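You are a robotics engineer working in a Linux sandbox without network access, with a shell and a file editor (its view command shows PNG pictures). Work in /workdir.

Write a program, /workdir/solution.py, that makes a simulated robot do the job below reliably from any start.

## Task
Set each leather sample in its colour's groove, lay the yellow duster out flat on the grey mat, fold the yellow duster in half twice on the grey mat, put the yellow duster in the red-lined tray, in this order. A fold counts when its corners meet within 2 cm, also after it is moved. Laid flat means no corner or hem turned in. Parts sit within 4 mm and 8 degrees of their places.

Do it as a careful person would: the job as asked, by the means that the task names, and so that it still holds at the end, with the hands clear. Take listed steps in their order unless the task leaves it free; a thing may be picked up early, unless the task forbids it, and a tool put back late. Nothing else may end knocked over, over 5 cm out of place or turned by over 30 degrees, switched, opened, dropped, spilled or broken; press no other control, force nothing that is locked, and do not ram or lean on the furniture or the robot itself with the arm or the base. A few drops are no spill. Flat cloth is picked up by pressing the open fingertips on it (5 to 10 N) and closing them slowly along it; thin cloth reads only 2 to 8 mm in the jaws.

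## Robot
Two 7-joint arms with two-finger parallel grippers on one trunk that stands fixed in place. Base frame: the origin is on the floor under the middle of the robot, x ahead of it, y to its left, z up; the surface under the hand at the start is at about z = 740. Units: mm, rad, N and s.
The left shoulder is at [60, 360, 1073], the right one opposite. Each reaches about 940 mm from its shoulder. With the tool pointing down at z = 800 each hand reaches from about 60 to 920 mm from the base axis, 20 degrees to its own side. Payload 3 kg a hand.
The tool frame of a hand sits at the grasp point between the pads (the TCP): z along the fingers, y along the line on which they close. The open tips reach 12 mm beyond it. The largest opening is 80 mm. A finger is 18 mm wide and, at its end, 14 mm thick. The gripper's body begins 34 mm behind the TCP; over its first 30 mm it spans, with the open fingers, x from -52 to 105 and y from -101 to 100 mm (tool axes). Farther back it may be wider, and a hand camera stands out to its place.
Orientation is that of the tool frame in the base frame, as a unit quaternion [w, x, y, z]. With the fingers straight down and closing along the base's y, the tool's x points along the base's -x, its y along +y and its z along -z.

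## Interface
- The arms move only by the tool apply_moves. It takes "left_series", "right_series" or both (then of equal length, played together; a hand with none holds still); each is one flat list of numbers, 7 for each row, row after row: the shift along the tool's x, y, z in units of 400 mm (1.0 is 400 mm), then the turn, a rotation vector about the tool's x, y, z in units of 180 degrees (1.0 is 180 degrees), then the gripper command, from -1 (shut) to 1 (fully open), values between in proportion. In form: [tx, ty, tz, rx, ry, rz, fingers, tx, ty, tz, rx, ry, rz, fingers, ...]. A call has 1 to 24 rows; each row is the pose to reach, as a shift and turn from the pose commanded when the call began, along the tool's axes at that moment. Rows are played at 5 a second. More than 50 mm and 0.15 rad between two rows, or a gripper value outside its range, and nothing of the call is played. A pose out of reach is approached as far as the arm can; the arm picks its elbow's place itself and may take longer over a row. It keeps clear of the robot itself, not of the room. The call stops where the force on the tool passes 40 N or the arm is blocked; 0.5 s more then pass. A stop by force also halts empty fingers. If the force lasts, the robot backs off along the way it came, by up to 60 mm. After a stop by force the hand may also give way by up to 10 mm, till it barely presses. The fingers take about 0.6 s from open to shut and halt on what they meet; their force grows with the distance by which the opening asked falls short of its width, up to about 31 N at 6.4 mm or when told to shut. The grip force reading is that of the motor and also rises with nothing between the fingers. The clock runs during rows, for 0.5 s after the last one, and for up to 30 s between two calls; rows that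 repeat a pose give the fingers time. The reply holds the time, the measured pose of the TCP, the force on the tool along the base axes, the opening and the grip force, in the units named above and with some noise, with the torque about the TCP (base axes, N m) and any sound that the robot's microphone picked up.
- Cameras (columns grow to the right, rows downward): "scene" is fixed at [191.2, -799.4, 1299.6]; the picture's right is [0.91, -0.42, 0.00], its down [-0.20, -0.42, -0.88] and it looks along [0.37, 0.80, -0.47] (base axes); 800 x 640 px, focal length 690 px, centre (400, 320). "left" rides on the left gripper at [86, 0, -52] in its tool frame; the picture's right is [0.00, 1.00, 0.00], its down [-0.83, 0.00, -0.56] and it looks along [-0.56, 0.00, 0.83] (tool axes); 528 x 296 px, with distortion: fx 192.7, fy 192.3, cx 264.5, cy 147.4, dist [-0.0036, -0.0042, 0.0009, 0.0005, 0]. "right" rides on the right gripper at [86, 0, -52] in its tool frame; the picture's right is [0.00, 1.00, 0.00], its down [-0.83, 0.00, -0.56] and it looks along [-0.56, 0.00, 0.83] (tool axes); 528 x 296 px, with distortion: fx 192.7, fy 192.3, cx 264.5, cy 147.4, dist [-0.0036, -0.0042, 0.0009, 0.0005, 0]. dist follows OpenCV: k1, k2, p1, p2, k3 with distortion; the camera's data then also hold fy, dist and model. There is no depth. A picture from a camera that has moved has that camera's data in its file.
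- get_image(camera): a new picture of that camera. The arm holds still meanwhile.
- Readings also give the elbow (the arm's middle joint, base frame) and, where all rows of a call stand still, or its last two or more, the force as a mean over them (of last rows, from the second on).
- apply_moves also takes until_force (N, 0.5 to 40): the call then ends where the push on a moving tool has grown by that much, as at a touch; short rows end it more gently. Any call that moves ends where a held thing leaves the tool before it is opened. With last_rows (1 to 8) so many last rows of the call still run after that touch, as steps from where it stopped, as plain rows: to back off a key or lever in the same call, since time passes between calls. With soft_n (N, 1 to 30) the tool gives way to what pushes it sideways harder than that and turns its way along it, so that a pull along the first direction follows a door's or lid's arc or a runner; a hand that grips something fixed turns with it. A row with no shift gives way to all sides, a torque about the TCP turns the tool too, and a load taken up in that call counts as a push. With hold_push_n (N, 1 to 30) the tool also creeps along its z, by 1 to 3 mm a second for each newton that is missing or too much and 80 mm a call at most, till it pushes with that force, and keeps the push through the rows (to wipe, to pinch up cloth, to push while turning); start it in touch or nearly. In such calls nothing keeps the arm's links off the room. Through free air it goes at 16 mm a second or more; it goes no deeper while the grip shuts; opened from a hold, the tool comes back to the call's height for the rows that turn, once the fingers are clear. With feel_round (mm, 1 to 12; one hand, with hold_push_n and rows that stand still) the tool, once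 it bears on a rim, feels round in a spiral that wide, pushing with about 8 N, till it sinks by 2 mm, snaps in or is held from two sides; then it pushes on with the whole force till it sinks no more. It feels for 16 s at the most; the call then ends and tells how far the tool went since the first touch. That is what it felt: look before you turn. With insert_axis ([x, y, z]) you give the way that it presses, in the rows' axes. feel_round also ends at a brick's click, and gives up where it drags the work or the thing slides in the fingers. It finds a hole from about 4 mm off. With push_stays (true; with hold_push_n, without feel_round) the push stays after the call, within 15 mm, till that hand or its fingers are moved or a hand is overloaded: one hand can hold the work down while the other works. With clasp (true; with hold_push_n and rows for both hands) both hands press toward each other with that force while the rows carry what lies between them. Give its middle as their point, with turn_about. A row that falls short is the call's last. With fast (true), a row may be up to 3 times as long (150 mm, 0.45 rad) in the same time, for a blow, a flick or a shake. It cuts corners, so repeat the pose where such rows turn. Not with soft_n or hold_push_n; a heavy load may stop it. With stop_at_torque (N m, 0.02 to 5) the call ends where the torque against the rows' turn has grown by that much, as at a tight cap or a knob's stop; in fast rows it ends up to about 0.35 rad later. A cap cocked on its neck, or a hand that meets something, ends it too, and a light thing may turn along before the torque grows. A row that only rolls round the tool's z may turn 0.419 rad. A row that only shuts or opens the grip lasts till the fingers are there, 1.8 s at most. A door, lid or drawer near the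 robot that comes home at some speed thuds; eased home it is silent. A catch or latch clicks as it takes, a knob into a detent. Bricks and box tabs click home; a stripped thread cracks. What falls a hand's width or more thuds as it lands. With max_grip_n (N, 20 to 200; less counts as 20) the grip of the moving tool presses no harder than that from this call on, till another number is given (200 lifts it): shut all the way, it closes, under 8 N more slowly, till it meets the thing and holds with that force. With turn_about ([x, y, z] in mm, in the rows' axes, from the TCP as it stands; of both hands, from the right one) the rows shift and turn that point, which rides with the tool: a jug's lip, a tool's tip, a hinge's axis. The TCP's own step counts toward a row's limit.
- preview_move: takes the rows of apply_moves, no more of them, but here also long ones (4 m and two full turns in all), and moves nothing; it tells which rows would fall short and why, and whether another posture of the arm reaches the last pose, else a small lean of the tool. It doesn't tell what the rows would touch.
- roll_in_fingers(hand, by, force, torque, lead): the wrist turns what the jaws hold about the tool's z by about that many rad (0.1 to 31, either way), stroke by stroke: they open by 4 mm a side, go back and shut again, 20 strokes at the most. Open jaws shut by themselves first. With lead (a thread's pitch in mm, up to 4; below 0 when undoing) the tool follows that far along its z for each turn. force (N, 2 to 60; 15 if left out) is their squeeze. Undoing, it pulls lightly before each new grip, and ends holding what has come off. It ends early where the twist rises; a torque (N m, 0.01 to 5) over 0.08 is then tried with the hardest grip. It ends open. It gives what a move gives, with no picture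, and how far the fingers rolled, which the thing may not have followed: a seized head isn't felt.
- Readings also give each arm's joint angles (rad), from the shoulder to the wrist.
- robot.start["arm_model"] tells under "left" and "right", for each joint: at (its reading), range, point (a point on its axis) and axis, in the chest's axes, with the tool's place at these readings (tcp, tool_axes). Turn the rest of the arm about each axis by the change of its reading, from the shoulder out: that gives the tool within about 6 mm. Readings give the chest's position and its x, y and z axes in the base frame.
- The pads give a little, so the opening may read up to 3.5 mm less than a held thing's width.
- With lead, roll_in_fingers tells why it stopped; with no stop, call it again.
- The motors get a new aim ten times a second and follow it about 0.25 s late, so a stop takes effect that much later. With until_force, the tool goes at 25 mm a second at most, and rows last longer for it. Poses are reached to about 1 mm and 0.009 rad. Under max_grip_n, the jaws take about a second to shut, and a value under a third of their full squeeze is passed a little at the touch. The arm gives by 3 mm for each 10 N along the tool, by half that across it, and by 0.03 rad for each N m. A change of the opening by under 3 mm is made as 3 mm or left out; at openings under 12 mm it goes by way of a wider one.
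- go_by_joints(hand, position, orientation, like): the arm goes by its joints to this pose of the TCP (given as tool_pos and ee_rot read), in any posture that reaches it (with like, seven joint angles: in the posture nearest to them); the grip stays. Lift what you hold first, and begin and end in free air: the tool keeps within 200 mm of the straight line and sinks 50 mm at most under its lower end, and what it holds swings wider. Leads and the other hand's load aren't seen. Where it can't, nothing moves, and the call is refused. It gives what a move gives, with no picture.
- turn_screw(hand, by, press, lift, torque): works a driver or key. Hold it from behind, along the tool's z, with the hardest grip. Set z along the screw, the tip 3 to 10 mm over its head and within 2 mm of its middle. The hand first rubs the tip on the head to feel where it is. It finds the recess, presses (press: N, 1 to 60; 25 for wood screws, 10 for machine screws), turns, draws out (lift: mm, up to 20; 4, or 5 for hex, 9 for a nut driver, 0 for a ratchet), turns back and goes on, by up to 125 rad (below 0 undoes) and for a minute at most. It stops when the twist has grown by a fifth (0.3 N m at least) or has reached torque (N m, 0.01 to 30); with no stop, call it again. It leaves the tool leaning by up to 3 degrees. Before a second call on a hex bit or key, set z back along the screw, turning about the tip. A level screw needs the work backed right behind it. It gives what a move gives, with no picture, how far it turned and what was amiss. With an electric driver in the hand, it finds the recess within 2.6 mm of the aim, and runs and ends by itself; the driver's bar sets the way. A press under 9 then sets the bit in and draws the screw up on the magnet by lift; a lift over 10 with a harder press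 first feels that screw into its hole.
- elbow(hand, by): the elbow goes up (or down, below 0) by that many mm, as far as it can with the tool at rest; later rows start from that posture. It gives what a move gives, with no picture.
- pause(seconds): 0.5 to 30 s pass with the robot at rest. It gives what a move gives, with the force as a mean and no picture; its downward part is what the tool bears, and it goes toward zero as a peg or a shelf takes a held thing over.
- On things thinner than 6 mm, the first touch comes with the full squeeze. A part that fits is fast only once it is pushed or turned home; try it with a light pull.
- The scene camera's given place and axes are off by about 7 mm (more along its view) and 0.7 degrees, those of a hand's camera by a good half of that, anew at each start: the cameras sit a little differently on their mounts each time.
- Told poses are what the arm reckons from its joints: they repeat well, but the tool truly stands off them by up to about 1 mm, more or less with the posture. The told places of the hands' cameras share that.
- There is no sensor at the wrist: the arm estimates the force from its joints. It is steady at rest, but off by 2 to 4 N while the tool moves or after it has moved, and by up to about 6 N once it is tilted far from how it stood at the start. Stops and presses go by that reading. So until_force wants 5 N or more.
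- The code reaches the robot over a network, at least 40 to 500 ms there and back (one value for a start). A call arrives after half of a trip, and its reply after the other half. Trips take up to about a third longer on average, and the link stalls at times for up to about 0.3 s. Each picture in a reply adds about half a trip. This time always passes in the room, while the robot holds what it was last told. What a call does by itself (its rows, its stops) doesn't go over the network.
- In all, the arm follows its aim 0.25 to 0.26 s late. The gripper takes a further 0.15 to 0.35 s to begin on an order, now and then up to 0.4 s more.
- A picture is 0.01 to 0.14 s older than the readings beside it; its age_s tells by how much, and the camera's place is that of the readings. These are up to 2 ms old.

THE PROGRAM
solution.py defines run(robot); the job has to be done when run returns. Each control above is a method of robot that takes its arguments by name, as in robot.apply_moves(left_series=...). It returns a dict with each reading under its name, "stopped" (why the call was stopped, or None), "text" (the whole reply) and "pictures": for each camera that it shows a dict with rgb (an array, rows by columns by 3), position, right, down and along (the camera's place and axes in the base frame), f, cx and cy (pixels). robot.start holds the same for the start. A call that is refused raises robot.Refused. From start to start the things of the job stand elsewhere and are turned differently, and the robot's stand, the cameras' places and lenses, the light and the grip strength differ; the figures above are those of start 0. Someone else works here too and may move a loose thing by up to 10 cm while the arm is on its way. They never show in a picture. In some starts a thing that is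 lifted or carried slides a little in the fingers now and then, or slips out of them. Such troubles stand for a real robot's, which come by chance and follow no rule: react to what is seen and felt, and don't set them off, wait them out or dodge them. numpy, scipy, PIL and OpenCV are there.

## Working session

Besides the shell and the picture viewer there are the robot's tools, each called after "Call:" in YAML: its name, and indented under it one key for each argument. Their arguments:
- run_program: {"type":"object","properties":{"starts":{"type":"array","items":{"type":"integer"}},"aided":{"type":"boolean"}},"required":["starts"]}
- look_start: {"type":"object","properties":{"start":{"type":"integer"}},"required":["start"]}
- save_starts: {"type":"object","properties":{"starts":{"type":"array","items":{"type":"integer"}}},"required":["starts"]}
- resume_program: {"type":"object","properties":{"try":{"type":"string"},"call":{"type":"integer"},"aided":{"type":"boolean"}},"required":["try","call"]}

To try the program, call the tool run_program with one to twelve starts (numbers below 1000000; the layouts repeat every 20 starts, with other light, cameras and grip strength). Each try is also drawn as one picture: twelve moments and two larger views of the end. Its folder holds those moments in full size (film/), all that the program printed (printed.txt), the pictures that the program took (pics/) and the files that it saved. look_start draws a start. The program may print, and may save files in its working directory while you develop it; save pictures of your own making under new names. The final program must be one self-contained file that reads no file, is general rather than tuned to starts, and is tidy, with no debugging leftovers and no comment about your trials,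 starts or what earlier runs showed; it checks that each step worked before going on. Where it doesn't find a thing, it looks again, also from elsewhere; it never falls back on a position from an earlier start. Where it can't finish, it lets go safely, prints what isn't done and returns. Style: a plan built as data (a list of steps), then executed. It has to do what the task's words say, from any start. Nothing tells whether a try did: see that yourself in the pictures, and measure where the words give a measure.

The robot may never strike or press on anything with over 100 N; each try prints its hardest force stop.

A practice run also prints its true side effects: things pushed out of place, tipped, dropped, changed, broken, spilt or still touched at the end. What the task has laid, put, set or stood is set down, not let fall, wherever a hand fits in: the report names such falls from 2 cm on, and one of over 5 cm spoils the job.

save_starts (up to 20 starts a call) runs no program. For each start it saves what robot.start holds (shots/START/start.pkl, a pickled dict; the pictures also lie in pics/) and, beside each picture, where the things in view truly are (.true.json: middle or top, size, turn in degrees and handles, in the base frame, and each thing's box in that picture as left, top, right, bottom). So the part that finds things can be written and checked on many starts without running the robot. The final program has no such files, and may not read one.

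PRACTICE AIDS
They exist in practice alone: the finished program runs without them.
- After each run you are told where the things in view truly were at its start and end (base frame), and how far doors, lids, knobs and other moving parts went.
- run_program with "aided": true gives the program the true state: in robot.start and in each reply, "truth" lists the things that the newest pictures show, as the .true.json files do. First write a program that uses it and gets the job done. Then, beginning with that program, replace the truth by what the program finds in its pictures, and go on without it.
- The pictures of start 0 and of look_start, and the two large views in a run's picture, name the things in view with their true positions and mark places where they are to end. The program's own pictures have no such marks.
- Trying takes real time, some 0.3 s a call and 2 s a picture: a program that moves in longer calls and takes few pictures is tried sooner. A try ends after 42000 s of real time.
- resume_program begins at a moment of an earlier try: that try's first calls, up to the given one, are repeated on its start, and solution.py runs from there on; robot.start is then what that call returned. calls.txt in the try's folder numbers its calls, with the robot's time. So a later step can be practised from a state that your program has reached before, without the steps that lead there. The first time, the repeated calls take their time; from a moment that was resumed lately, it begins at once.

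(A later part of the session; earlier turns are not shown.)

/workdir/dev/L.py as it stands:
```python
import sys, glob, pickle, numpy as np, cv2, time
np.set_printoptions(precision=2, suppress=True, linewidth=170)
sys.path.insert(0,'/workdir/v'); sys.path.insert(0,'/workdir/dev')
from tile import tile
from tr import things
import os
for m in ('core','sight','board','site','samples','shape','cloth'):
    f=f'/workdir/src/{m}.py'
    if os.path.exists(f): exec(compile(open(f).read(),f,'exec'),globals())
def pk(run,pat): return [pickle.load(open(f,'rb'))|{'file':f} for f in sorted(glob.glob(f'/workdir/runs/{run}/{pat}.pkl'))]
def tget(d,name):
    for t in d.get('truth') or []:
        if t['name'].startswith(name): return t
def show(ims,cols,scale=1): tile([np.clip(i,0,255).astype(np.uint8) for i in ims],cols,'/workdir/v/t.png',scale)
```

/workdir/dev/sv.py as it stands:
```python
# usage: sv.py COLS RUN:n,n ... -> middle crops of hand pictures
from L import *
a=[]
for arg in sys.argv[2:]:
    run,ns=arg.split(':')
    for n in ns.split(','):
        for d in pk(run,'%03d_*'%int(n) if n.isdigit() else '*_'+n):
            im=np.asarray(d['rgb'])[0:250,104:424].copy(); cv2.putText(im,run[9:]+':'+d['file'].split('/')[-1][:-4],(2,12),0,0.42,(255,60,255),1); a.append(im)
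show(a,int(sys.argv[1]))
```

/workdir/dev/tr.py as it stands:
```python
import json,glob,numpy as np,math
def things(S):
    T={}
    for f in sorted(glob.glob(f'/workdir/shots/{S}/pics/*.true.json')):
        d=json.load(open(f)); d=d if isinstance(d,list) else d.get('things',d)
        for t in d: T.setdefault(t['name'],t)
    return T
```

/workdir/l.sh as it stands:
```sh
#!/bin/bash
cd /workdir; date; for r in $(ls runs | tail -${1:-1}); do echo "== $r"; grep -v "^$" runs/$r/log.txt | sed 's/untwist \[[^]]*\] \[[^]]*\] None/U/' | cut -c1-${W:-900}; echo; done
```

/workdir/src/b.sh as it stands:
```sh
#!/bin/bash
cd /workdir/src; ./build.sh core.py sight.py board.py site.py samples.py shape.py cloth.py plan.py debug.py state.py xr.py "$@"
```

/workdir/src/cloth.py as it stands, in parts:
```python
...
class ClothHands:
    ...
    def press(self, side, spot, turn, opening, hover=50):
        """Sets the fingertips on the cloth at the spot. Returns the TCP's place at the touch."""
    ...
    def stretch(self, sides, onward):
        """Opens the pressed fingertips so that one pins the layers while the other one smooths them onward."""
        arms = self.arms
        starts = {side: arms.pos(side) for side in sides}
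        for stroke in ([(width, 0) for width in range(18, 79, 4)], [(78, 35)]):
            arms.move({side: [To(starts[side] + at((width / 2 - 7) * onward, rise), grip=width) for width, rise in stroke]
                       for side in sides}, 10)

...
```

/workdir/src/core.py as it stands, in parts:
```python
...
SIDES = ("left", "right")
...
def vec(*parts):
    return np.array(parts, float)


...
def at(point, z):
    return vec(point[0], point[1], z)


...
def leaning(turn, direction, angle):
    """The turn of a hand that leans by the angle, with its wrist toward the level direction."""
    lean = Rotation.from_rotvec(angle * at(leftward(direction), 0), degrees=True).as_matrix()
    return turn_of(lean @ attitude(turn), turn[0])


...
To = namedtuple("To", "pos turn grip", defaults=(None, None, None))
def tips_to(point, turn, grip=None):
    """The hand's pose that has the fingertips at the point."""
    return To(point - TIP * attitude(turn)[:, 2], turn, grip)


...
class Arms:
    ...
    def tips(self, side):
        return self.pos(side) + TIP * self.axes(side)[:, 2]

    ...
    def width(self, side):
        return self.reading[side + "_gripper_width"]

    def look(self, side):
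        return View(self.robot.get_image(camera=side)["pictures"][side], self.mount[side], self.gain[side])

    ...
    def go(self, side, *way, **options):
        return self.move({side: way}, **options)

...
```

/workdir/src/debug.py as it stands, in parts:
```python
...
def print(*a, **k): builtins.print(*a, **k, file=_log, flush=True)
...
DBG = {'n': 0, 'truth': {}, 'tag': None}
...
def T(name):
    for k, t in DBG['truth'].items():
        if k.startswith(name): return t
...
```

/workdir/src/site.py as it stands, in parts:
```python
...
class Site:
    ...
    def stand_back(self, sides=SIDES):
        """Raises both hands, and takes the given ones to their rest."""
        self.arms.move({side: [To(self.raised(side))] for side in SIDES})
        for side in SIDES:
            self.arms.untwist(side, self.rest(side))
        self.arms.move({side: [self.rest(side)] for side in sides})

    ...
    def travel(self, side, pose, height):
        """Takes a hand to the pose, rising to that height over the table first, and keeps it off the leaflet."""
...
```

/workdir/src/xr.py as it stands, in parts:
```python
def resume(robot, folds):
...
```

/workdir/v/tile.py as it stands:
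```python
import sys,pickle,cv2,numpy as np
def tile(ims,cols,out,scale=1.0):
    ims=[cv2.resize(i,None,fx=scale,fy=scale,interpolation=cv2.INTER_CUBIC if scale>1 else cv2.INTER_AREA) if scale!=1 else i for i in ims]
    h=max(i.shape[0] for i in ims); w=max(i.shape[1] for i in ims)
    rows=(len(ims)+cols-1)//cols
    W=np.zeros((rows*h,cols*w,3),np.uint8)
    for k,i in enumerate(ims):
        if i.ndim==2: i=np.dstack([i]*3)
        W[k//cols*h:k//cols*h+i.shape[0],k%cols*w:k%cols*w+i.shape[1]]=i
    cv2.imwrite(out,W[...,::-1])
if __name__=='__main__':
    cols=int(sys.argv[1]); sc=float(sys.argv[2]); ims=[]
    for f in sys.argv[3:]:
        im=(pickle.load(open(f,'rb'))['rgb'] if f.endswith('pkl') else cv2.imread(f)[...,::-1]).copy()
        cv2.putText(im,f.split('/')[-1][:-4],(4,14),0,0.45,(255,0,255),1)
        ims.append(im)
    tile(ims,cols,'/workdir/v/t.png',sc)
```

```bash
cd /workdir; wc runs/105*/log.txt; for s in 21 32; do echo == $s; grep -v "^$" runs/105_start$s/log.txt | sed -E 's/untwist \[[^]]*\] \[[^]]*\] None/U/g; s/\((scooped|turned|open|taken|hang|st) [^)]*\)//g; s/; the commanded pose.*//; s/, .(execute|run|<mod|_run)[^]]*\]/]/; s/\x27//g' | grep -v "^Could not.*stopped in" | cut -c1-330; done
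```

```text
   45  1879 10939 runs/105_start21/log.txt
   53  1845 10516 runs/105_start24/log.txt
   56  1956 11268 runs/105_start26/log.txt
   34  1377  8367 runs/105_start28/log.txt
   30   968  5712 runs/105_start32/log.txt
  218  8025 46802 total
== 21
>> get_bearings: left [] 754.2 right [] 755.3 [11 0.23] 
>> spread: flaws {} tip #2:37 w2.0 hang 306 U [15 0.29] A 52 [154. 124.] 5 308 #0:2 w2.4 span 280>280 [16 0.33] D 89 [207.  81.] 9 253 #1:14 w2.4 span 229>262 [17 0.85] 
>> spread: flaws {far: 23, near: 8, left: 24, right: 37} w2.4 w2.4 span 258>264 [18 0.97 301x296 k9 d7 f3,10,1,6] [19 0.97 300x296 k6 d6 f1,5,2,6] [20 0.97 297x299 k3 d5 f3,5,1,4] [21 0.97 298x300 k1 d5 f2,5,1,2] [22 0.97 298x300 k1 d5 f2,5,1,2] 
>> spread: flaws {far: 9, near: 8, left: 7} w2.4 w1.9 span 261>265 [23 0.97 298x299 k2 d10 f6,3,2,6] U [24 0.97 300x297 k3 d10 f6,3,3,6] [25 0.98 298x299 k-0 d4 f3,3,3,8] [26 0.98 298x299 k0 d4 f3,2,3,7] [27 0.98 298x299 k1 d4 f3,3,3,7] 
>> spread: flaws {far: 14, near: 6, left: 5, right: 10} w2.4 w2.4 span 261>264 U U [28 0.98 298x297 k1 d5 f4,5,1,4] U [29 0.98 298x298 k0 d6 f4,5,2,5] [30 0.98 298x300 k-2 d3 f2,4,1,3] [31 0.98 298x301 k-1 d3 f3,4,2,2] [32 0.99 298x301 k-0 d4 f4,4,2,3] 
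>> spread: flaws {far: 11, near: 5, left: 8, right: 4} w2.4 w2.4 span 266>264 [33 0.97 297x297 k1 d9 f2,6,3,6] [34 0.98 298x298 k3 d11 f3,5,3,6] [35 0.99 299x298 k0 d4 f1,6,4,4] [36 0.99 299x299 k-1 d4 f1,6,4,3] [37 0.99 300x300 k1 d3 f2,6,4,2] 
>> spread: flaws {far: 8, near: 10, left: 7} w2.4 w2.4 span 265>265 U [38 0.97 298x297 k3 d6 f4,2,3,7] U U [39 0.98 298x299 k4 d8 f3,3,2,7] [40 0.99 298x298 k0 d2 f3,3,2,5] [41 0.99 298x299 k1 d3 f3,2,3,5] [42 0.99 299x299 k1 d3 f2,2,3,5] 
>> spread: flaws {far: 12, near: 5, left: 5} w2.4 w2.4 span 267>263 U U [43 0.97 296x297 k-1 d12 f5,6,3,4] U [44 0.98 298x298 k0 d14 f6,6,3,3] [45 0.99 299x299 k-2 d2 f2,4,1,1] [46 0.99 299x299 k-1 d3 f2,5,3,0] [47 0.99 298x300 k-1 d3 f2,5,3,1] 
>> fold_first: w2.4 w2.0 end 15 [48 0.49 151x299 r0 d5 f2,9,1,1 T2 -2,-4,0 T1 0,0,7] 
>> fold_second: z3.4 z1.8 w3.9 w2.4    U U U [52 0.25 154x149 r984 d3 f2,7,2,3 T2 -3,-1,0 T1 -6,-9,12 B1 73,-114,5 max 136]     [59 0.26 164x151 r15 d9 f3,11,1,3 T2 -4,-1,0 T1 -8,-5,0 B1 -21,-17,3 max 27] 
>> put_away: [62 0.26 165x151 r36 d8 f4,11,1,2 T2 -4,-1,0 T1 -8,-5,0 B1 -21,-17,3 max 27] z4.0 z2.3 w11.7 w3.7   U U U [67 0.29 167x172 r86 d32 f4,2,4,12 T2 -3,0,-2 T1 -27,-19,-11 B1 -51,-32,-11 max 61] UNDONE 1218.7
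[68 0.29] 
>> spread: flaws {} tip #2:4 w2.2 hang 200 [70 0.27] A 142 [23. 65.] 2 234 #2:113 w11.2 span 204>206 [71 0.30] D 93 [130. 166.] 4 156 #3:2 Could not lay the duster out flat on the mat yet: no second corner has come free
[72 0.31] 
>> spread: flaws {far: 69, near: 86, right: 130} tip #0:27 w2.6 hang 200 U [74 0.31] A 108 [ 95. 118.] 1 251 #2:131 w2.0 span 221>220 [75 0.30] D 93 [100. 230.] 5 120 #3:3 Could not lay the duster out flat on the mat yet: no second corner has come free
[77 0.31] 
>> spread: flaws {far: 32, near: 45, right: 104} tip #1:3 w2.9 hang 280 [79 0.37] A 91 [247. 127.] 4 276 #3:122 w11.1 span 250>250 [80 0.33] D 120 [ 46. 142.] 3 134 #3:10 Could not lay the duster out flat on the mat yet: no second corner has come free
[82 0.35] 
>> spread: flaws {far: 23, near: 54, right: 109} tip #2:122 w3.1 hang 286 U [84 0.39] A 107 [93. 35.] 4 278 #0:8 w2.4 span 248>252 [85 0.48] D 129 [ 35. 254.] 2 206 #1:15 SHORT [(left, array([555.,  13., 767., -56.,  -6.,   0.,  40.]), array([600.,  72., 963.]), [0.073, 0.457, 0.469, 1.744, -0.178, 1.199, 0.243])] left hand out 
STOP 1506.1 [go:308, travel:853, press:1477, pinch:1498] an arm cant follow the way
Could not lay the duster out flat on the mat yet: an arm cant follow the way
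U U [86 0.50] 
>> spread: flaws {far: 60, near: 26, right: 100} tip #0:4 w1.9 hang 354 [88 0.38] A 102 [ 51. 209.] 1 341 #2:4 w2.4 span 310>319 [89 0.41] D 106 [230. 226.] 7 251 #1:5 w2.0 span 222>248 [90 0.93] 
>> spread: flaws {far: 27, near: 38, left: 34, right: 21} w2.4 w1.7 span 259>263 [91 0.94 298x293 k-11 d10 f13,6,4,3] 
>> spread: flaws {far: 23, near: 14, left: 31, right: 9} w10.5 w2.2 span 257>264 [92 0.95 297x294 k-6 d9 f6,5,10,6] [93 0.96 296x295 k-3 d5 f8,5,5,6] [94 0.96 297x298 k-7 d5 f2,5,5,4] 
>> fold_first: w2.4 w2.0 end 15 [95 0.52 163x319 r93 d28 f9,13,1,2 T2 57,22,3 T1 4,31,5] 
>> fold_second: z3.7 z1.7 w3.6 w1.5    U [99 0.28 162x167 r322 d31 f6,14,1,3 T2 47,22,2 T1 9,-22,5 B1 3,-6,1 max 58]     [107 0.29 200x158 r490 d24 f7,8,3,6 T2 47,22,3 T1 2,-22,1 B1 -40,-17,0 max 95] UNDONE 1930.7
[108 0.29] 
>> spread: flaws {far: 129, near: 109, left: 74, right: 97} tip #2:2 w0.9 hang 338 [110 0.30] A 89 [160. 129.] 5 412 #3:129 w2.4 span 385>383 [111 0.15] D 70 [28. 29.] 4 178 #0:32 Could not lay the duster out flat on the mat yet: no second corner has come free
[113 0.19] 
>> spread: flaws {} tip #0:6 w3.1 hang 200 [115 0.25] A 89 [34. 27.] 9 218 #1:26 SHORT [(right, array([609., 188., 767.,  11.,   0.,   0.,  44.]), array([602., 112., 987.]), [0.812, 0.775, -0.211, 1.114, 0.271, 1.463, 0.532])] right hand out of reach, approached as far as the arm can: row 3 (row 3: the arm would meet the other a
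STOP 2037.8 [go:308, travel:853, press:1477, pinch:1498] an arm cant follow the way
Could not lay the duster out flat on the mat yet: an arm cant follow the way
U [117 0.32] 
>> spread: flaws {near: 208} tip #1:10 w2.4 hang 312 U [119 0.31] A 87 [35. 93.] 4 316 #3:2 w2.0 span 286>288 [120 0.45] D 93 [ 42. 231.] 3 277 #2:1 w0.0 w2.2 span 251>264 [121 0.43] 
>> spread: flaws {far: 33, near: 28, left: 82, right: 197} tip #1:34 w2.0 hang 308 [123 0.42] A 104 [29. 11.] 6 307 #3:12 w2.6 span 274>274 [124 0.40] D 87 [226.  46.] 4 248 #0:4 w2.6 span 220>225 [126 0.38] 
>> spread: flaws {far: 88, near: 46, left: 174, right: 246} tip #1:16 w2.6 hang 292 U [128 0.30] A 122 [11. 17.] 3 267 #3:11 SHORT [(right, array([586., 143., 767.,  86.,   0.,   0.,  44.]), array([ 596.,   90., 1022.]), [0.55, 0.733, 0.188, 1.087, -0.005, 1.569, 0.469])] right hand out of reach, approached as far as the arm can
STOP 2294.0 [go:308, travel:853, press:1477, pinch:1498] an arm cant follow the way
Could not lay the duster out flat on the mat yet: an arm cant follow the way
U U [129 0.36] 
>> spread: flaws {far: 27, near: 59, right: 104} tip #3:52 w3.4 hang 278 U [131 0.32] A 157 [29. 29.] 0 240 #1:37 w4.6 span 215>242 [132 0.33] D 129 [164.  24.] 0 162 #2:13 Could not lay the duster out flat on the mat yet: no second corner has come free
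[134 0.37] 
>> spread: flaws {far: 43, near: 31, right: 180} tip #1:55 w2.9 hang 274 [136 0.35] A 109 [29. 93.] 3 270 #3:20 w2.4 span 240>239 [137 0.33] D 94 [ 47. 136.] 4 250 #2:5 w1.9 span 226>246 [138 0.93] UNDONE 2487.7
5323
== 32
>> get_bearings: left [] 754.7 right [] 754.6 [11 0.23] 
>> spread: flaws {} tip #2:50 w3.2 hang 286 [15 0.25] A 59 [123. 105.] 5 266 #0:4 SHORT [(right, array([461., 161., 767.,   9.,   0.,   0.,  44.]), array([482., 136., 888.]), [1.087, 0.595, -0.279, 1.712, 0.297, 0.974, 0.555])] right hand out of reach, approached as far as the arm can: row 5 (row 5: the arm would meet the other 
STOP 102.4 [go:308, travel:853, press:1477, pinch:1498] an arm cant follow the way
Could not lay the duster out flat on the mat yet: an arm cant follow the way
U [17 0.31] 
>> spread: flaws {far: 71, near: 29, right: 135} tip #0:7 w1.6 hang 382 U [19 0.33] A 111 [93. 63.] 2 329 #2:40 w3.0 span 295>345 [20 0.50] D 89 [206. 278.] 4 243 #1:2 w2.1 span 218>235 [21 0.71] 
>> spread: flaws {far: 52, near: 11, right: 63} w2.1 w2.3 span 255>263 [22 0.95 295x297 k5 d12 f3,4,2,6] [23 0.95 298x296 k6 d13 f3,3,1,5] [24 0.97 297x299 k1 d3 f3,4,2,3] [25 0.97 297x301 k0 d5 f3,5,3,2] [26 0.97 298x301 k-1 d6 f3,5,4,3] 
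>> spread: flaws {far: 11, near: 11} STOP 349.8 [gather:1490, pinch:1499, catch:1530, take_corner:1548] stopped in row 2 (left hand): the force on the tool passed its limit at 47 N (the readings are from after the 
[27 0.96 296x301 k6 d9 f3,3,3,2] 
>> spread: flaws {far: 10, near: 6} w2.8 w2.8 span 257>264 [28 0.83] 
>> spread: flaws {far: 20, near: 8, right: 23} w2.1 w2.3 span 246>253 U [29 0.94] [30 0.95 295x294 k3 d14 f2,4,4,5] [31 0.97 296x297 k2 d4 f4,4,5,2] [32 0.97 297x298 k3 d3 f3,3,4,1] [33 0.98 297x302 k4 d3 f3,2,5,2] 
>> spread: flaws {far: 9, near: 7} w2.3 w2.3 span 261>264 [34 0.95 294x301 k-1 d9 f4,2,3,4] U [35 0.94] [36 0.94 295x297 k-1 d5 f4,6,4,4] UNDONE 612.1
[37 0.94 295x297 k-0 d6 f4,6,3,4] 
>> spread: flaws {far: 13, near: 10} w2.3 w2.1 span 259>264 [38 0.93] U [39 0.96 295x300 k-0 d14 f3,5,4,3] [40 0.98 298x299 k-4 d4 f1,4,5,2] [41 0.98 298x298 k-4 d4 f1,4,5,2] [42 0.98 298x298 k-3 d4 f1,5,4,2] 
>> fold_first: w2.1 w2.1 end 70 [43 0.48 152x301 r0 d8 f3,5,5,2 T2 -2,0,1 T1 1,-2,0] 
>> fold_second: z3.4 z3.2 w1.8 w2.1    U U U [47 0.25 151x157 r773 d5 f4,2,2,1 T2 -4,1,0 T1 -86,152,-7]    [53 0.25 151x154 r543 d3 f3,1,2,3 T2 -4,1,1 T1 -5,3,11 B1 45,-97,4 max 112] 
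>> put_away: [56 0.25 152x154 r552 d3 f4,1,2,3 T2 -4,1,1 T1 -5,3,11 B1 45,-97,4 max 112] z3.8 z3.8 w4.1 w9.9   U U U [62 0.31 187x175 r56 d37 f5,3,2,24 T2 20,36,27 T1 16,66,14 B1 -36,-15,-14 max 100] UNDONE 959.2
[63 0.30] 
>> spread: flaws {} tip #0:9 w0.0 w1.8 hang 308 [65 0.40] A 96 [ 69. 105.] 1 300 #2:5 w2.5 span 268>272 [66 0.39] D 103 [211.  93.] 5 234 #3:15 w1.8 span 215>236 [67 0.86] 
>> spread: flaws {far: 15, near: 25, right: 29} w2.5 w2.3 span 258>263 [68 0.85] 
>> spread: flaws {far: 19, near: 21} w2.5 w2.3 span 250>263 [69 0.84] 
>> spread: flaws {far: 18, near: 23} w2.8 w2.5 span 251>263 [70 0.83] 
>> spread: flaws {far: 15, near: 21} w3.0 w2.3 span 256>262 [71 0.81] 
>> spread: flaws {far: 20, near: 19, right: 48} w2.1 w1.8 span 248>263 [72 0.94 294x296 k11 d11 f3,5,2,11] U [73 0.95 297x297 k1 d10 f2,7,4,9] [74 0.96 296x297 k-1 d5 f3,8,3,4] [75 0.97 296x298 k1 d4 f4,6,4,3] [76 0.97 297x297 k-1 d4 f2,7,3,4] 
>> spread: flaws {far: 11, near: 10} STOP 1390.9 [gather:1490, pinch:1499, catch:1530, take_corner:1548] stopped in row 1 (left hand): the force on the tool passed its limit at 54 N (the readings are from after the 
[77 0.96 295x298 k2 d4 f4,6,3,4] UNDONE 1403.8
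2846
```

```bash
cd /workdir && cat > m.sh <<'E'
#!/bin/bash
# usage: m.sh RUN  -> compact log
for f in /workdir/runs/$1*/log.txt; do echo "== $(basename $(dirname $f))"; grep -v "^$" $f | sed -E 's/untwist \[[^]]*\] \[[^]]*\] None//g; s/\((scooped|turned|open|taken|hang|st) [^)]*\)//g; s/; the commanded pose.*//; s/, .(execute|run|<mod|_run)[^]]*\]/]/; s/\x27//g; s/ +/ /g; s/SHORT.*/SHORT/; s/ f[0-9]+,[0-9]+,[0-9]+,[0-9]+//g; s/Could not [a-z -]* yet: /!/; s/\(the readings.*//; s/^>> //; s/flaws \{[^}]*\}//' | grep -v "^!" | grep -v "^\[[0-9]* [0-9.]*\] *$"; done
E
chmod +x m.sh; for s in 24 26 28; do ./m.sh 105_start$s | sed -E 's/^spread:.* tip .*(\[[^]]*\]|!.*|SHORT) *$/open \1/; s/ [0-9]{3}x[0-9]{3} k/ k/g; s/w[0-9.]+ w[0-9.]+ span [0-9>]+//' | cut -c1-250; done
```

```text
== 105_start24
get_bearings: left [] 754.4 right [] 754.2 [11 0.23] 
open SHORT
STOP 133.4 [go:308, travel:853, look_down:1415, glance:1438] an arm cant follow the way
 [16 0.34] 
open [20 0.86]
spread:   [21 0.91] [22 0.96 k-11 d9] [23 0.97 k-5 d4] 
fold_first: w2.3 w2.1 end 65 [24 0.49 152x300 r0 d8 T2 1,2,2 T1 0,8,3] 
fold_second: z3.3 z3.4 w3.4 w3.4 [28 0.25 154x152 r0 d4 T2 2,3,1 T1 -1,2,9 B1 -4,1,8 max 9] [31 0.25 155x151 r0 d4 T2 2,3,1 T1 -1,2,8 B1 -4,1,8 max 9] 
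put_away: [34 0.25 154x151 r0 d4 T2 2,3,1 T1 -1,2,8 B1 -4,1,8 max 9] z3.9 z3.9 w11.6 w12.0 [39 0.28 180x187 r151 d59 T2 25,-126,24 T1 20,-67,29 B1 0,1,9 max 131] UNDONE 525.7
open SHORT
STOP 601.4 [go:308, travel:853, look_down:1415, glance:1438] an arm cant follow the way
 [43 0.26] 
open SHORT
STOP 656.4 [go:308, travel:853, press:1477, pinch:1498] an arm cant follow the way
 [47 0.29] 
open !no second corner has come free
open !no second corner has come free
open !no second corner has come free
open !the fingers did not catch the cloth
spread:  tip #2:11 w1.3 hang 342 [66 0.33] A 78 [87. 18.] 16 348 #0:29 w1.9 span 316>317 [67 0.46] D 138 [23. 77.] 0 274 #3:18 w3.4 span 232>234 [69 0.33] UNDONE 1062.4
open SHORT
STOP 1126.1 [go:308, travel:853, press:1477, pinch:1498] an arm cant follow the way
 [74 0.49] 
open [79 0.47]
open [84 0.45]
open SHORT
STOP 1426.3 [go:308, travel:853, press:1477, pinch:1498] an arm cant follow the way
 [89 0.39] 
open SHORT
STOP 1523.8 [go:308, travel:853, press:1477, pinch:1498] an arm cant follow the way
 [93 0.44] 
open SHORT
STOP 1616.2 [go:308, travel:853, look_down:1415, glance:1438] an arm cant follow the way
 [96 0.30] 
open SHORT
STOP 1704.5 [go:308, travel:853, press:1477, pinch:1498] an arm cant follow the way
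 [100 0.31] UNDONE 1725.1
4346
== 105_start26
get_bearings: left [] 754.7 right [] 754.4 [11 0.19] 
open [18 0.44]
open SHORT
STOP 243.8 [go:308, travel:853, press:1477, pinch:1498] an arm cant follow the way
 [22 0.37] 
open SHORT
STOP 335.9 [go:308, travel:853, press:1477, pinch:1498] an arm cant follow the way
 [26 0.53] 
spread:  tip #0:4 w2.7 hang 330 [28 0.30] A 52 [111. 96.] 16 337 #2:16 STOP 393.3 [gather:1490, pinch:1499, catch:1530, take_corner:1548] stopped in row 8 (right hand): the force on the tool passed its limit at 40 N 
open [33 0.85]
spread:   [34 0.93] [35 0.96 k-3 d6] [36 0.96 k-9 d3] 
fold_first: w2.3 w2.3 end 70 [37 0.50 151x305 r0 d5 T2 -2,4,6 T1 2,13,9] 
fold_second: z3.4 z3.4 w2.3 w4.3 [41 0.25 153x154 r27 d3 T2 -1,6,6 T1 7,-2,4 B1 2,-22,3 max 28] [44 0.25 151x153 r23 d3 T2 -1,6,5 T1 3,-1,5 B1 -5,-19,1 max 26] 
put_away: [47 0.25 152x154 r16 d3 T2 -1,6,5 T1 3,-1,5 B1 -5,-19,1 max 26] z4.1 z3.6 w3.1 w7.0 [52 0.27 164x153 r500 d4 T2 16,4,26 T1 3,1,7 B1 -11,9,5 max 35] UNDONE 780.1
open !no corner has come free
open !no corner has come free
open !no corner has come free
open !no corner has come free
open [73 0.86]
spread:   [74 0.90] [75 0.96 k2 d10] [76 0.97 k-8 d4] 
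fold_first: w2.3 w2.3 end 70 [77 0.50 160x310 r24 d16 T2 31,11,-5 T1 -4,18,17] 
fold_second: z3.3 z3.1 w2.3 w4.3 [81 0.26 159x163 r166 d17 T2 34,16,-2 T1 10,-9,1 B1 9,-4,15 max 38] [89 0.19 185x125 r759 d25 T2 -5,20,-3 T1 -43,-8,0 B1 -47,-29,8 max 65] 
open SHORT
STOP 1363.9 [go:308, travel:853, look_down:1415, glance:1438] an arm cant follow the way
 [92 0.52] UNDONE 1383.7
open SHORT
STOP 1455.6 [go:308, travel:853, press:1477, pinch:1498] an arm cant follow the way
 [97 0.40] 
open [101 0.83]
spread:   [102 0.91] [103 0.94] [104 0.94 k-4 d6] 
spread:  SHORT
STOP 1666.8 [lay_again:1780, spread:1801] an arm cant follow the way
 [105 0.95 k-6 d6] 
spread:  SHORT
STOP 1690.3 [lay_again:1780, spread:1801] an arm cant follow the way
 [106 0.95 k-5 d6] 
open [110 0.94 k-5 d9]
spread:  w2.0 STOP 1849.5 [gather:1490, pinch:1499, catch:1530, take_corner:1548] stopped in row 1 (right hand): the force on the tool passed its limit at 64 N 
[111 0.95 k-8 d6] UNDONE 1860.5
4359
== 105_start28
get_bearings: left [] 754.2 right [] 754.3 [11 0.22] 
open SHORT
STOP 134.6 [go:308, travel:853, press:1477, pinch:1498] an arm cant follow the way
 [17 0.46] 
open [21 0.82]
spread:   [22 0.94] [23 0.96 k-2 d7] [24 0.94] 
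spread:  w2.2 SHORT
STOP 382.0 [go:308, travel:853, press:1477, pinch:1498] an arm cant follow the way
 [25 0.95 k-12 d10] 
spread:  w2.4 SHORT
STOP 421.8 [go:308, travel:853, press:1477, pinch:1498] an arm cant follow the way
refused [26 0.95 k-8 d10] 
spread:  tip #3:15 w2.2 hang 390 [28 0.49] A 107 [106. 23.] 6 346 #1:16 STOP 475.2 [gather:1490, pinch:1499, catch:1530, take_corner:1548] stopped in row 9 (right hand): the held thing left the tool
w9.2 span 317>354 [29 0.48] D 93 [247. 253.] 1 255 #0:2  [30 0.75] 
spread:   [31 0.92] [32 0.93] [33 0.95 k-2 d6] UNDONE 634.4
[34 0.95 k-2 d7] 
spread:  w2.0  [35 0.95 k-3 d8] [36 0.95 k-5 d6] [37 0.96 k-8 d7] 
fold_first: w2.4 w2.0 end -50 [38 0.48 151x298 r0 d7 T2 -2,0,11 T1 4,18,0] 
fold_second: z3.4 z3.6 w4.4 w2.2 [42 0.24 154x148 r990 d3 T2 -2,-2,10 T1 5,-4,21 B1 43,-96,12 max 106] [49 0.26 160x152 r0 d7 T2 -2,-2,6 T1 -3,5,12 B1 -11,2,12 max 16] 
put_away: [52 0.26 159x151 r0 d6 T2 -2,-2,6 T1 -3,5,12 B1 -11,2,12 max 16] z3.9 z4.1 w7.5 w11.2 [57 0.29 192x176 r117 d56 T2 25,57,29 T1 24,67,19 B1 -21,-23,6 max 101] UNDONE 971.4
 [58 0.28] 
open SHORT
STOP 1040.1 [go:308, travel:853, press:1477, pinch:1498] an arm cant follow the way
 [62 0.76] 
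spread:   [63 0.94] [64 0.97 k3 d4] [65 0.97 k-4 d3] 
fold_first: w2.2 w2.0 end -50 [66 0.49 152x299 r0 d6 T2 -1,3,1 T1 -2,8,1] 
fold_second: z3.6 z3.6 w4.8 w3.7 [70 0.25 153x147 r0 d1 T2 -2,2,1 T1 -3,-2,11 B1 -5,-6,9 max 12] [73 0.25 153x148 r0 d2 T2 -2,2,1 T1 -3,-2,11 B1 -5,-5,8 max 12] 
put_away: [76 0.25 152x148 r0 d2 T2 -2,2,1 T1 -3,-2,11 B1 -5,-5,8 max 12] z4.0 z4.1 w4.4 w2.6 [81 0.29 168x167 r9 d19 T2 1,-2,-1 T1 -21,-7,-18 B1 -34,-19,-18 max 43] UNDONE 1348.2
2841
```

```bash
cd /workdir && grep -h -o "z[0-9.]* z[0-9.]* w[0-9.]* w[0-9.]* (taken[^)]*) (hang[^)]*)" runs/105*/log.txt; cd dev; python3 sv.py 4 105_start21:taken,hang 105_start24:taken,hang 105_start26:taken,hang 105_start28:taken,hang 105_start32:taken,hang 105_start21:67 105_start26:52 105_start28:57,81
```

```text
z4.0 z2.3 w11.7 w3.7 (taken T2 -3,-1,0 T1 -9,-4,7 B1 -20,-21,8 max 30) (hang T2 -3,-2,2 T1 -26,-22,22 B1 -43,-25,41 max 64)
z3.9 z3.9 w11.6 w12.0 (taken T2 2,3,1 T1 -1,3,8 B1 -5,0,9 max 11) (hang T2 -3,-110,-46 T1 49,-69,-39 B1 47,3,-3 max 131)
z4.1 z3.6 w3.1 w7.0 (taken T2 0,7,6 T1 2,-3,5 B1 -5,-21,2 max 29) (hang T2 48,13,-7 T1 48,7,22 B1 50,13,47 max 70)
z3.9 z4.1 w7.5 w11.2 (taken T2 -2,-1,7 T1 -1,3,17 B1 -5,-1,15 max 17) (hang T2 -7,39,-30 T1 -31,58,-30 B1 -22,-9,11 max 79)
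z4.0 z4.1 w4.4 w2.6 (taken T2 -2,2,2 T1 -2,-7,17 B1 -12,-16,6 max 21) (hang T2 -1,-1,1 T1 -26,-4,29 B1 -19,-20,39 max 48)
z3.8 z3.8 w4.1 w9.9 (taken T2 -2,3,0 T1 -3,5,9 B1 49,-101,11 max 118) (hang T2 -10,21,-17 T1 -52,46,-20 B1 -60,-19,43 max 91)
```

View /workdir/v/t.png

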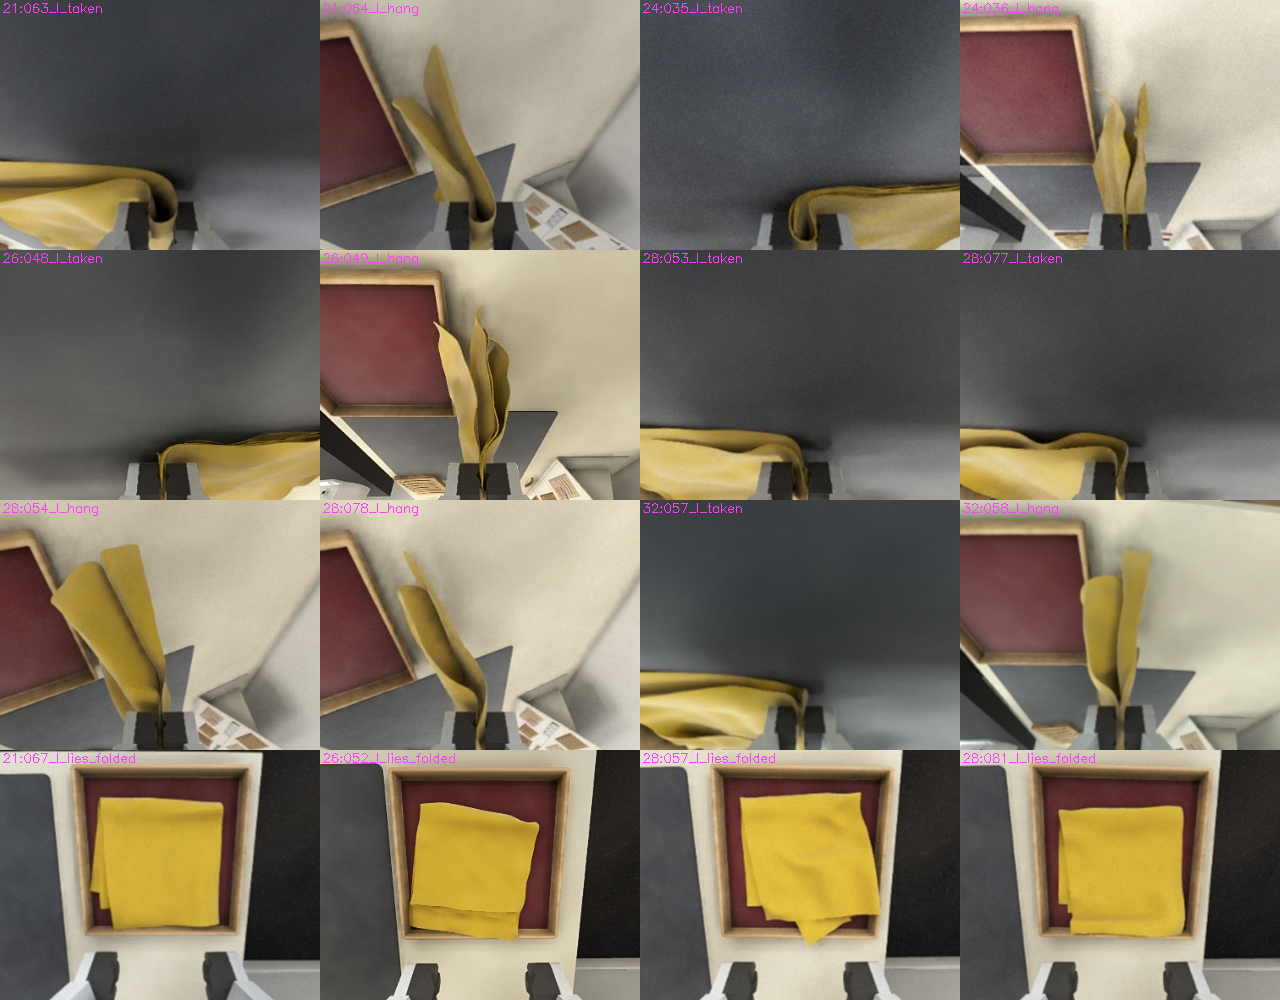

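```bash
cd /workdir/dev && cat > t38.py <<'E'
from L import *
# near hand's tips vs T1, B1 at the stages of fold 2
for run in sorted(r for r in os.listdir('/workdir/runs') if r.startswith(sys.argv[1])):
    o=None
    for d in pk(run,'*'):
        t=tget(d,'yellow')
        if not t: continue
        c=np.array(t['own_corners']); n=d['file'].split('/')[-1][:-4]
        if t['lies_open']>0.9: o=[int(np.argmax(c[:, :2] @ q)) for q in ((1, 1), (-1, 1), (-1, -1), (1, -1))]
        if n[6:] in('scooped','turned'):
            h=min((np.array(d['reading'][s+'_tool_pos']) for s in SIDES),key=lambda p:p[0])-(-3,0,12)
            if 'sc' in n: print('\n'+run[9:],n[:3],'before',(prev[o][2:]-h).astype(int).tolist(),end=' ')
            print(n[6],(c[o][2:]-h).astype(int).tolist(),end=' ')
        prev=c
E
python3 t38.py 105 | sed 's/, / /g'; python3 sv.py 4 105_start24:scooped 105_start26:scooped 105_start21:95 105_start26:77 105_start32:70,77,35
```

```text
21 049 before [[-17 -31 -1] [-17 -31 -8]] s [[-17 0 -2] [-13 -20 -7]] t [[-17 0 -2] [50 -83 -3]] 
21 096 before [[-13 -4 1] [-17 -35 -3]] s [[-12 1 -5] [-5 0 4]] t [[-6 13 -2] [-5 1 4]] 
24 025 before [[-17 -28 -6] [-17 -36 -9]] s [[-17 0 0] [-17 0 -3]] t [[-17 0 0] [-16 0 -3]] 
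26 038 before [[-12 -22 5] [-14 -35 -4]] s [[3 0 13] [-6 -4 -3]] t [[3 0 13] [55 -87 9]] 
26 078 before [[-14 -13 5] [-10 -31 -11]] s [[-15 0 8] [-3 0 -3]] t [[-14 0 9] [-3 0 -2]] 
28 039 before [[-8 -15 -9] [-12 -33 -9]] s [[-7 0 -2] [-6 0 -3]] t [[-6 0 -1] [26 -76 4]] 
28 067 before [[-17 -28 -8] [-15 -36 -9]] s [[-17 -1 -2] [-14 -1 -3]] t [[-17 -1 -1] [-15 0 -3]] 
32 044 before [[-17 -29 -10] [-18 -27 -10]] s [[-16 0 -4] [-12 -18 -10]] t [[-16 0 -3] [60 -123 0]] 
```

View /workdir/v/t.png

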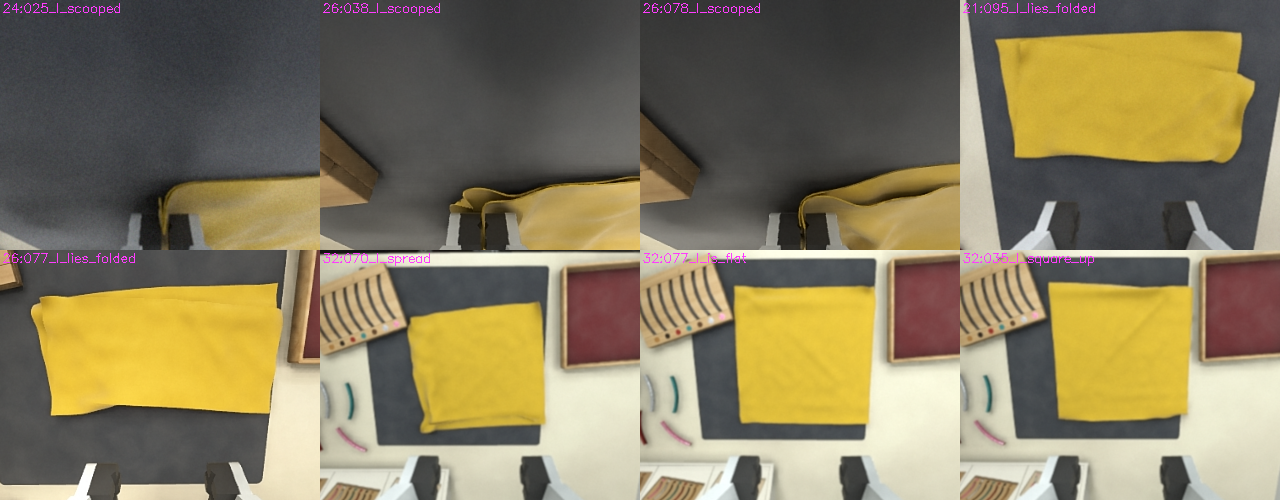

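```bash
cd /workdir/src && cat > x23.py <<'E'
def trial(fo, a, end, pitch, lean0, lean1, sink, inset=19, depth=36):
    site = fo.site; side = 'left'; out = vec(0, end); ids = [2, 3] if end < 0 else [1, 0]
    def cor(): a.look(side, 't'); return np.array(T('yellow')['own_corners'])[DBG['order']][ids]
    site.travel(side, To(vec(470, -30 + end * 130, 840), (0, 0, 0), 44), 60)
    c0 = cor(); edge = vec(c0[:, 0].max() + inset, end * (end * c0[:, 1]).max())
    base = (0, pitch, 0); w0 = depth + 8
    fo.press(side, edge + (4 - depth / 2) * out, leaning(base, out, lean0), w0, 14)
    tip0 = a.tips(side)
    def pose(w, rise=0, rub=0):
        ww = max(w, 3); lean = np.interp(ww, (12, w0), (lean1, lean0))
        dz = (ww / 2 + 14) * math.sin(math.radians(lean)) - (w0 / 2 + 14) * math.sin(math.radians(lean0))
        return tips_to(tip0 + at(-out * (w0 - ww) / 2, dz + rise - sink) + (rub, 0, 0), leaning(base, out, lean), w)
    for st in ([pose(w, 0, 0.6 * (-1) ** i) for i, w in enumerate(range(w0, 11, -4))], [pose(0, r, 0.3 * (-1) ** i) for i, r in enumerate((1, 1.5, 2, 2, 2.5, 2.5, 3, 3))], [pose(0, 12), pose(0, 30)]):
        with suppress(Slip): a.go(side, *st)
    c1 = cor(); w = a.width(side); tp = a.tips(side)
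    ok = [int(abs(c[2] - tp[2]) < 12 and abs(c[1] - tp[1]) < 10) for c in c1]
    print('s%d,%d w%.1f %d%d' % (end * (c0[1, 1] - c0[0, 1]), c0[0, 0] - c0[1, 0], w, *ok), end=' | ')
    with suppress(Slip): a.go(side, pose(0, 6))
    a.go(side, *[pose(w, 4) for w in (14, 24, 34, 44)], pose(54, 4), pose(54, 30), step=10)
    turn = leaning((0, 0, 0), -out, 0.5)
    fo.press(side, edge - 62 * out, turn, 14, 30); fo.stretch([side], out)
def run(robot):
  try:
    site, fo, a = resume(robot, 1); site.stand_back(['right'])
    for rep in range(3):
      for v in ((-16, 2.2, 2.2, 0.6), (0, 2.2, 2.2, 0.6), (0, 2.2, 5, 1), (-16, 2.2, 5, 1), (0, 5, 7, 1), (0, 1.2, 3, 3)):
        print(v, end=' ')
        for end in (-1, 1): trial(fo, a, end, *v)
        print()
  except Exception as e: print(traceback.format_exc()[-300:])
E
./b.sh x23.py
```

```text
built
```

Call:
resume_program:
  try: "099_start16"
  call: 178
  aided: true

```text
start 16: the program ran to its end; ended at 663 s after 163 calls; force stops 1, the hardest at 57 N; side effects: duster is still touched; picture: runs/106_start16/film.png
truly, at the start (base frame, mm): grooved sample board middle [436.0, -349.0, 746.0], turned -99.0 degrees; tan leather sample middle [782.0, -367.0, 745.0], turned -7.0 degrees; black leather sample middle [678.0, -360.0, 745.0], turned -97.0 degrees; red leather sample middle [718.0, -431.0, 745.0], turned -154.0 degrees; teal leather sample middle [615.0, -268.0, 745.0], turned 87.0 degrees; brown studded leather sample middle [595.0, -431.0, 745.0], turned -63.0 degrees; silver glitter leather sample middle [573.0, -329.0, 745.0], turned -112.0 degrees; pink glitter leather sample middle [768.0, -253.0, 745.0], turned -67.0 degrees; yellow duster middle [737.0,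 269.0, 755.0], its own corners [[837.0, 312.0, 741.0], [833.0, 228.0, 741.0], [636.0, 282.0, 742.0], [750.0, 336.0, 748.0]], 26% lying open; grey mat top [567.0, -40.0, 742.0], turned 90.0 degrees; cloth tray top [476.0, 278.0, 744.0], turned -97.0 degrees; red-lined tray middle [476.0, 278.0, 752.0], turned -97.0 degrees
truly, at the end (base frame, mm): grooved sample board middle [436.0, -349.0, 746.0], turned -99.0 degrees; tan leather sample middle [782.0, -367.0, 745.0], turned -7.0 degrees; black leather sample middle [678.0, -360.0, 745.0], turned -97.0 degrees; red leather sample middle [718.0, -431.0, 745.0], turned -154.0 degrees; teal leather sample middle [615.0, -268.0, 745.0], turned 87.0 degrees; brown studded leather sample middle [595.0, -431.0, 745.0], turned -63.0 degrees; silver glitter leather sample middle [573.0, -329.0, 745.0], turned -112.0 degrees; pink glitter leather sample middle [768.0, -253.0, 745.0], turned -67.0 degrees; yellow duster middle [481.0, -6.0, 747.0], its own corners [[400.0, -144.0, 744.0], [422.0, -114.0, 742.0], [434.0, 95.0, 755.0], [419.0, 101.0, 771.0]], 47% lying open; grey mat top [567.0, -40.0, 742.0], turned 90.0 degrees; cloth tray top [476.0, 278.0, 744.0], turned -97.0 degrees; red-lined tray middle [476.0, 278.0, 752.0], turned -97.0 degrees; folded teal t-shirt middle [523.0, -602.0, 771.0], turned -89.0 degrees; folded teal t-shirt middle [526.0, -598.0, 750.0], turned -91.0 degrees; pink tin middle [507.0, -805.0, 755.0], turned -90.0 degrees; blue-lined tray middle [732.0, -605.0, 750.0], turned -90.0 degrees
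```

```bash
cd /workdir && ./l.sh 1
```

```text
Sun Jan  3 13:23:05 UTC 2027
== 106_start16
(-16, 2.2, 2.2, 0.6) s-7,2 w2.8 11 | s17,-6 w1.8 01 | 
(0, 2.2, 2.2, 0.6) s-15,-9 w3.2 01 | s-1,-7 w2.2 11 | 
(0, 2.2, 5, 1) s-19,-11 w3.6 11 | s-17,-1 w2.6 10 | 
(-16, 2.2, 5, 1) s-9,-23 w2.8 11 | s0,-17 w2.0 01 | 
(0, 5, 7, 1) s-14,-23 w2.8 01 | s-17,-26 w2.2 01 | 
(0, 1.2, 3, 3) s-24,-30 w2.6 01 | STOP 662.9 ['go:308', 'trial:2130', 'run:2144', '<module>:75'] stopped in row 3 (left hand): the force on the tool passed its limit at 57 N (the readings are from after the 
ways, *a, **k)
  File "solution.py", line 299, in move
    raise (Slip if "left the tool" in stopped else Hitch)(stopped)
<run_path>.Hitch: stopped in row 3 (left hand): the force on the tool passed its limit at 57 N (the readings are from after the stop); the commanded pose is now the measured one
```

```bash
cd /workdir; ./m.sh 105_start26 | grep "no corner" | cut -c1-120; ./m.sh 105_start24 | grep " tip " | cut -c9-170; cd dev; python3 sv.py 4 105_start21:69,70,73,74 105_start26:54,55,58,59 105_start24:76,77,78,79
```

```text
spread:  tip #2:110 w4.3 hang 200 [55 0.21] A 97 [ 88. 125.] 5 159 #1:122 !no corner has come free
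spread:  tip #1:163 w2.7 hang 200 [59 0.17] A 101 [ 82. 116.] 2 164 #0:5 !no corner has come free
spread:  tip #0:2 w0.8 hang 286 [63 0.17] A 101 [ 64. 117.] 2 163 #0:5 !no corner has come free
spread:  tip #1:71 w3.5 hang 200 [67 0.15] A 91 [121. 70.] 3 145 #2:92 !no corner has come free
 tip #0:15 w2.9 hang 278 [15 0.30] A 85 [46. 53.] 2 267 #2:1 w1.9 span 239>242 SHORT
 tip #2:2 w2.1 hang 380 [18 0.39] A 83 [ 87. 109.] 2 353 #0:2 w2.3 span 324>345 [19 0.41] D 113 [247. 241.] 1 256 #3:4 w2.3 span 232>246 [20 0.86] 
 tip #0:2 w0.0 w1.7 hang 200 [42 0.25] A 121 [52. 46.] 5 223 #1:66 w1.7 span 190>190 SHORT
 tip #0:48 w4.0 hang 200 [45 0.24] A 83 [100. 16.] 5 207 #2:7 SHORT
 tip #2:24 w2.9 hang 272 [49 0.38] A 89 [243. 64.] 4 267 #3:55 w2.9 span 247>245 [50 0.40] D 89 [141. 232.] 4 158 #0:2 !no second corner has come free
 tip #2:40 w3.0 hang 284 [54 0.41] A 81 [236. 148.] 5 280 #3:110 w2.5 span 261>260 [55 0.42] D 90 [ 70. 243.] 3 146 #0:2 !no second corner has come free
 tip #1:23 w3.6 hang 274 [59 0.39] A 143 [23. 76.] 1 268 #3:100 w2.1 span 239>238 [60 0.37] D 94 [142. 94.] 2 172 #0:6 !no second corner has come free
 tip #0:5 w1.9 hang 364 [63 0.38] A 39 [78. 22.] 25 371 #2:24 w0.0 w0.0 w0.0 !the fingers did not catch the cloth
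 tip #2:11 w1.3 hang 342 [66 0.33] A 78 [87. 18.] 16 348 #0:29 w1.9 span 316>317 [67 0.46] D 138 [23. 77.] 0 274 #3:18 w3.4 span 232>234 [69 0.33] UNDONE 1062.4
 tip #0:12 w2.1 hang 342 [72 0.33] A 29 [22. 40.] 0 355 #2:3 w2.9 span 349>345 [73 0.48] D 132 [ 41. 243.] 1 273 #1:23 SHORT
 tip #0:27 w2.3 hang 348 [76 0.31] A 44 [35. 62.] 13 349 #2:11 w2.1 span 326>325 [77 0.47] D 133 [ 41. 209.] 2 272 #3:8 w2.9 span 235>246 [79 0.47] 
 tip #0:10 w3.0 hang 350 [81 0.29] A 45 [109. 69.] 12 343 #2:2 w2.7 span 325>326 [82 0.41] D 127 [ 40. 146.] 2 255 #1:21 w2.9 span 219>228 [84 0.45] 
 tip #0:8 w4.2 hang 344 [86 0.34] A 55 [124. 278.] 4 343 #2:7 w2.9 span 323>322 [87 0.35] D 121 [23. 23.] 8 241 #1:20 SHORT
 tip #0:22 w2.5 hang 338 [91 0.22] A 47 [ 18. 122.] 10 317 #2:11 w2.7 span 287>302 [92 0.41] D 113 [15. 23.] 10 257 #1:23 SHORT
 tip #2:67 w0.0 w1.5 hang 284 [95 0.24] A 63 [35. 22.] 16 282 #0:13 w2.5 span 257>255 SHORT
 tip #2:105 w3.2 hang 268 [98 0.21] A 79 [53. 34.] 2 259 #0:2 w2.3 span 231>233 [99 0.31] D 84 [205. 140.] 4 216 #3:37 SHORT
```

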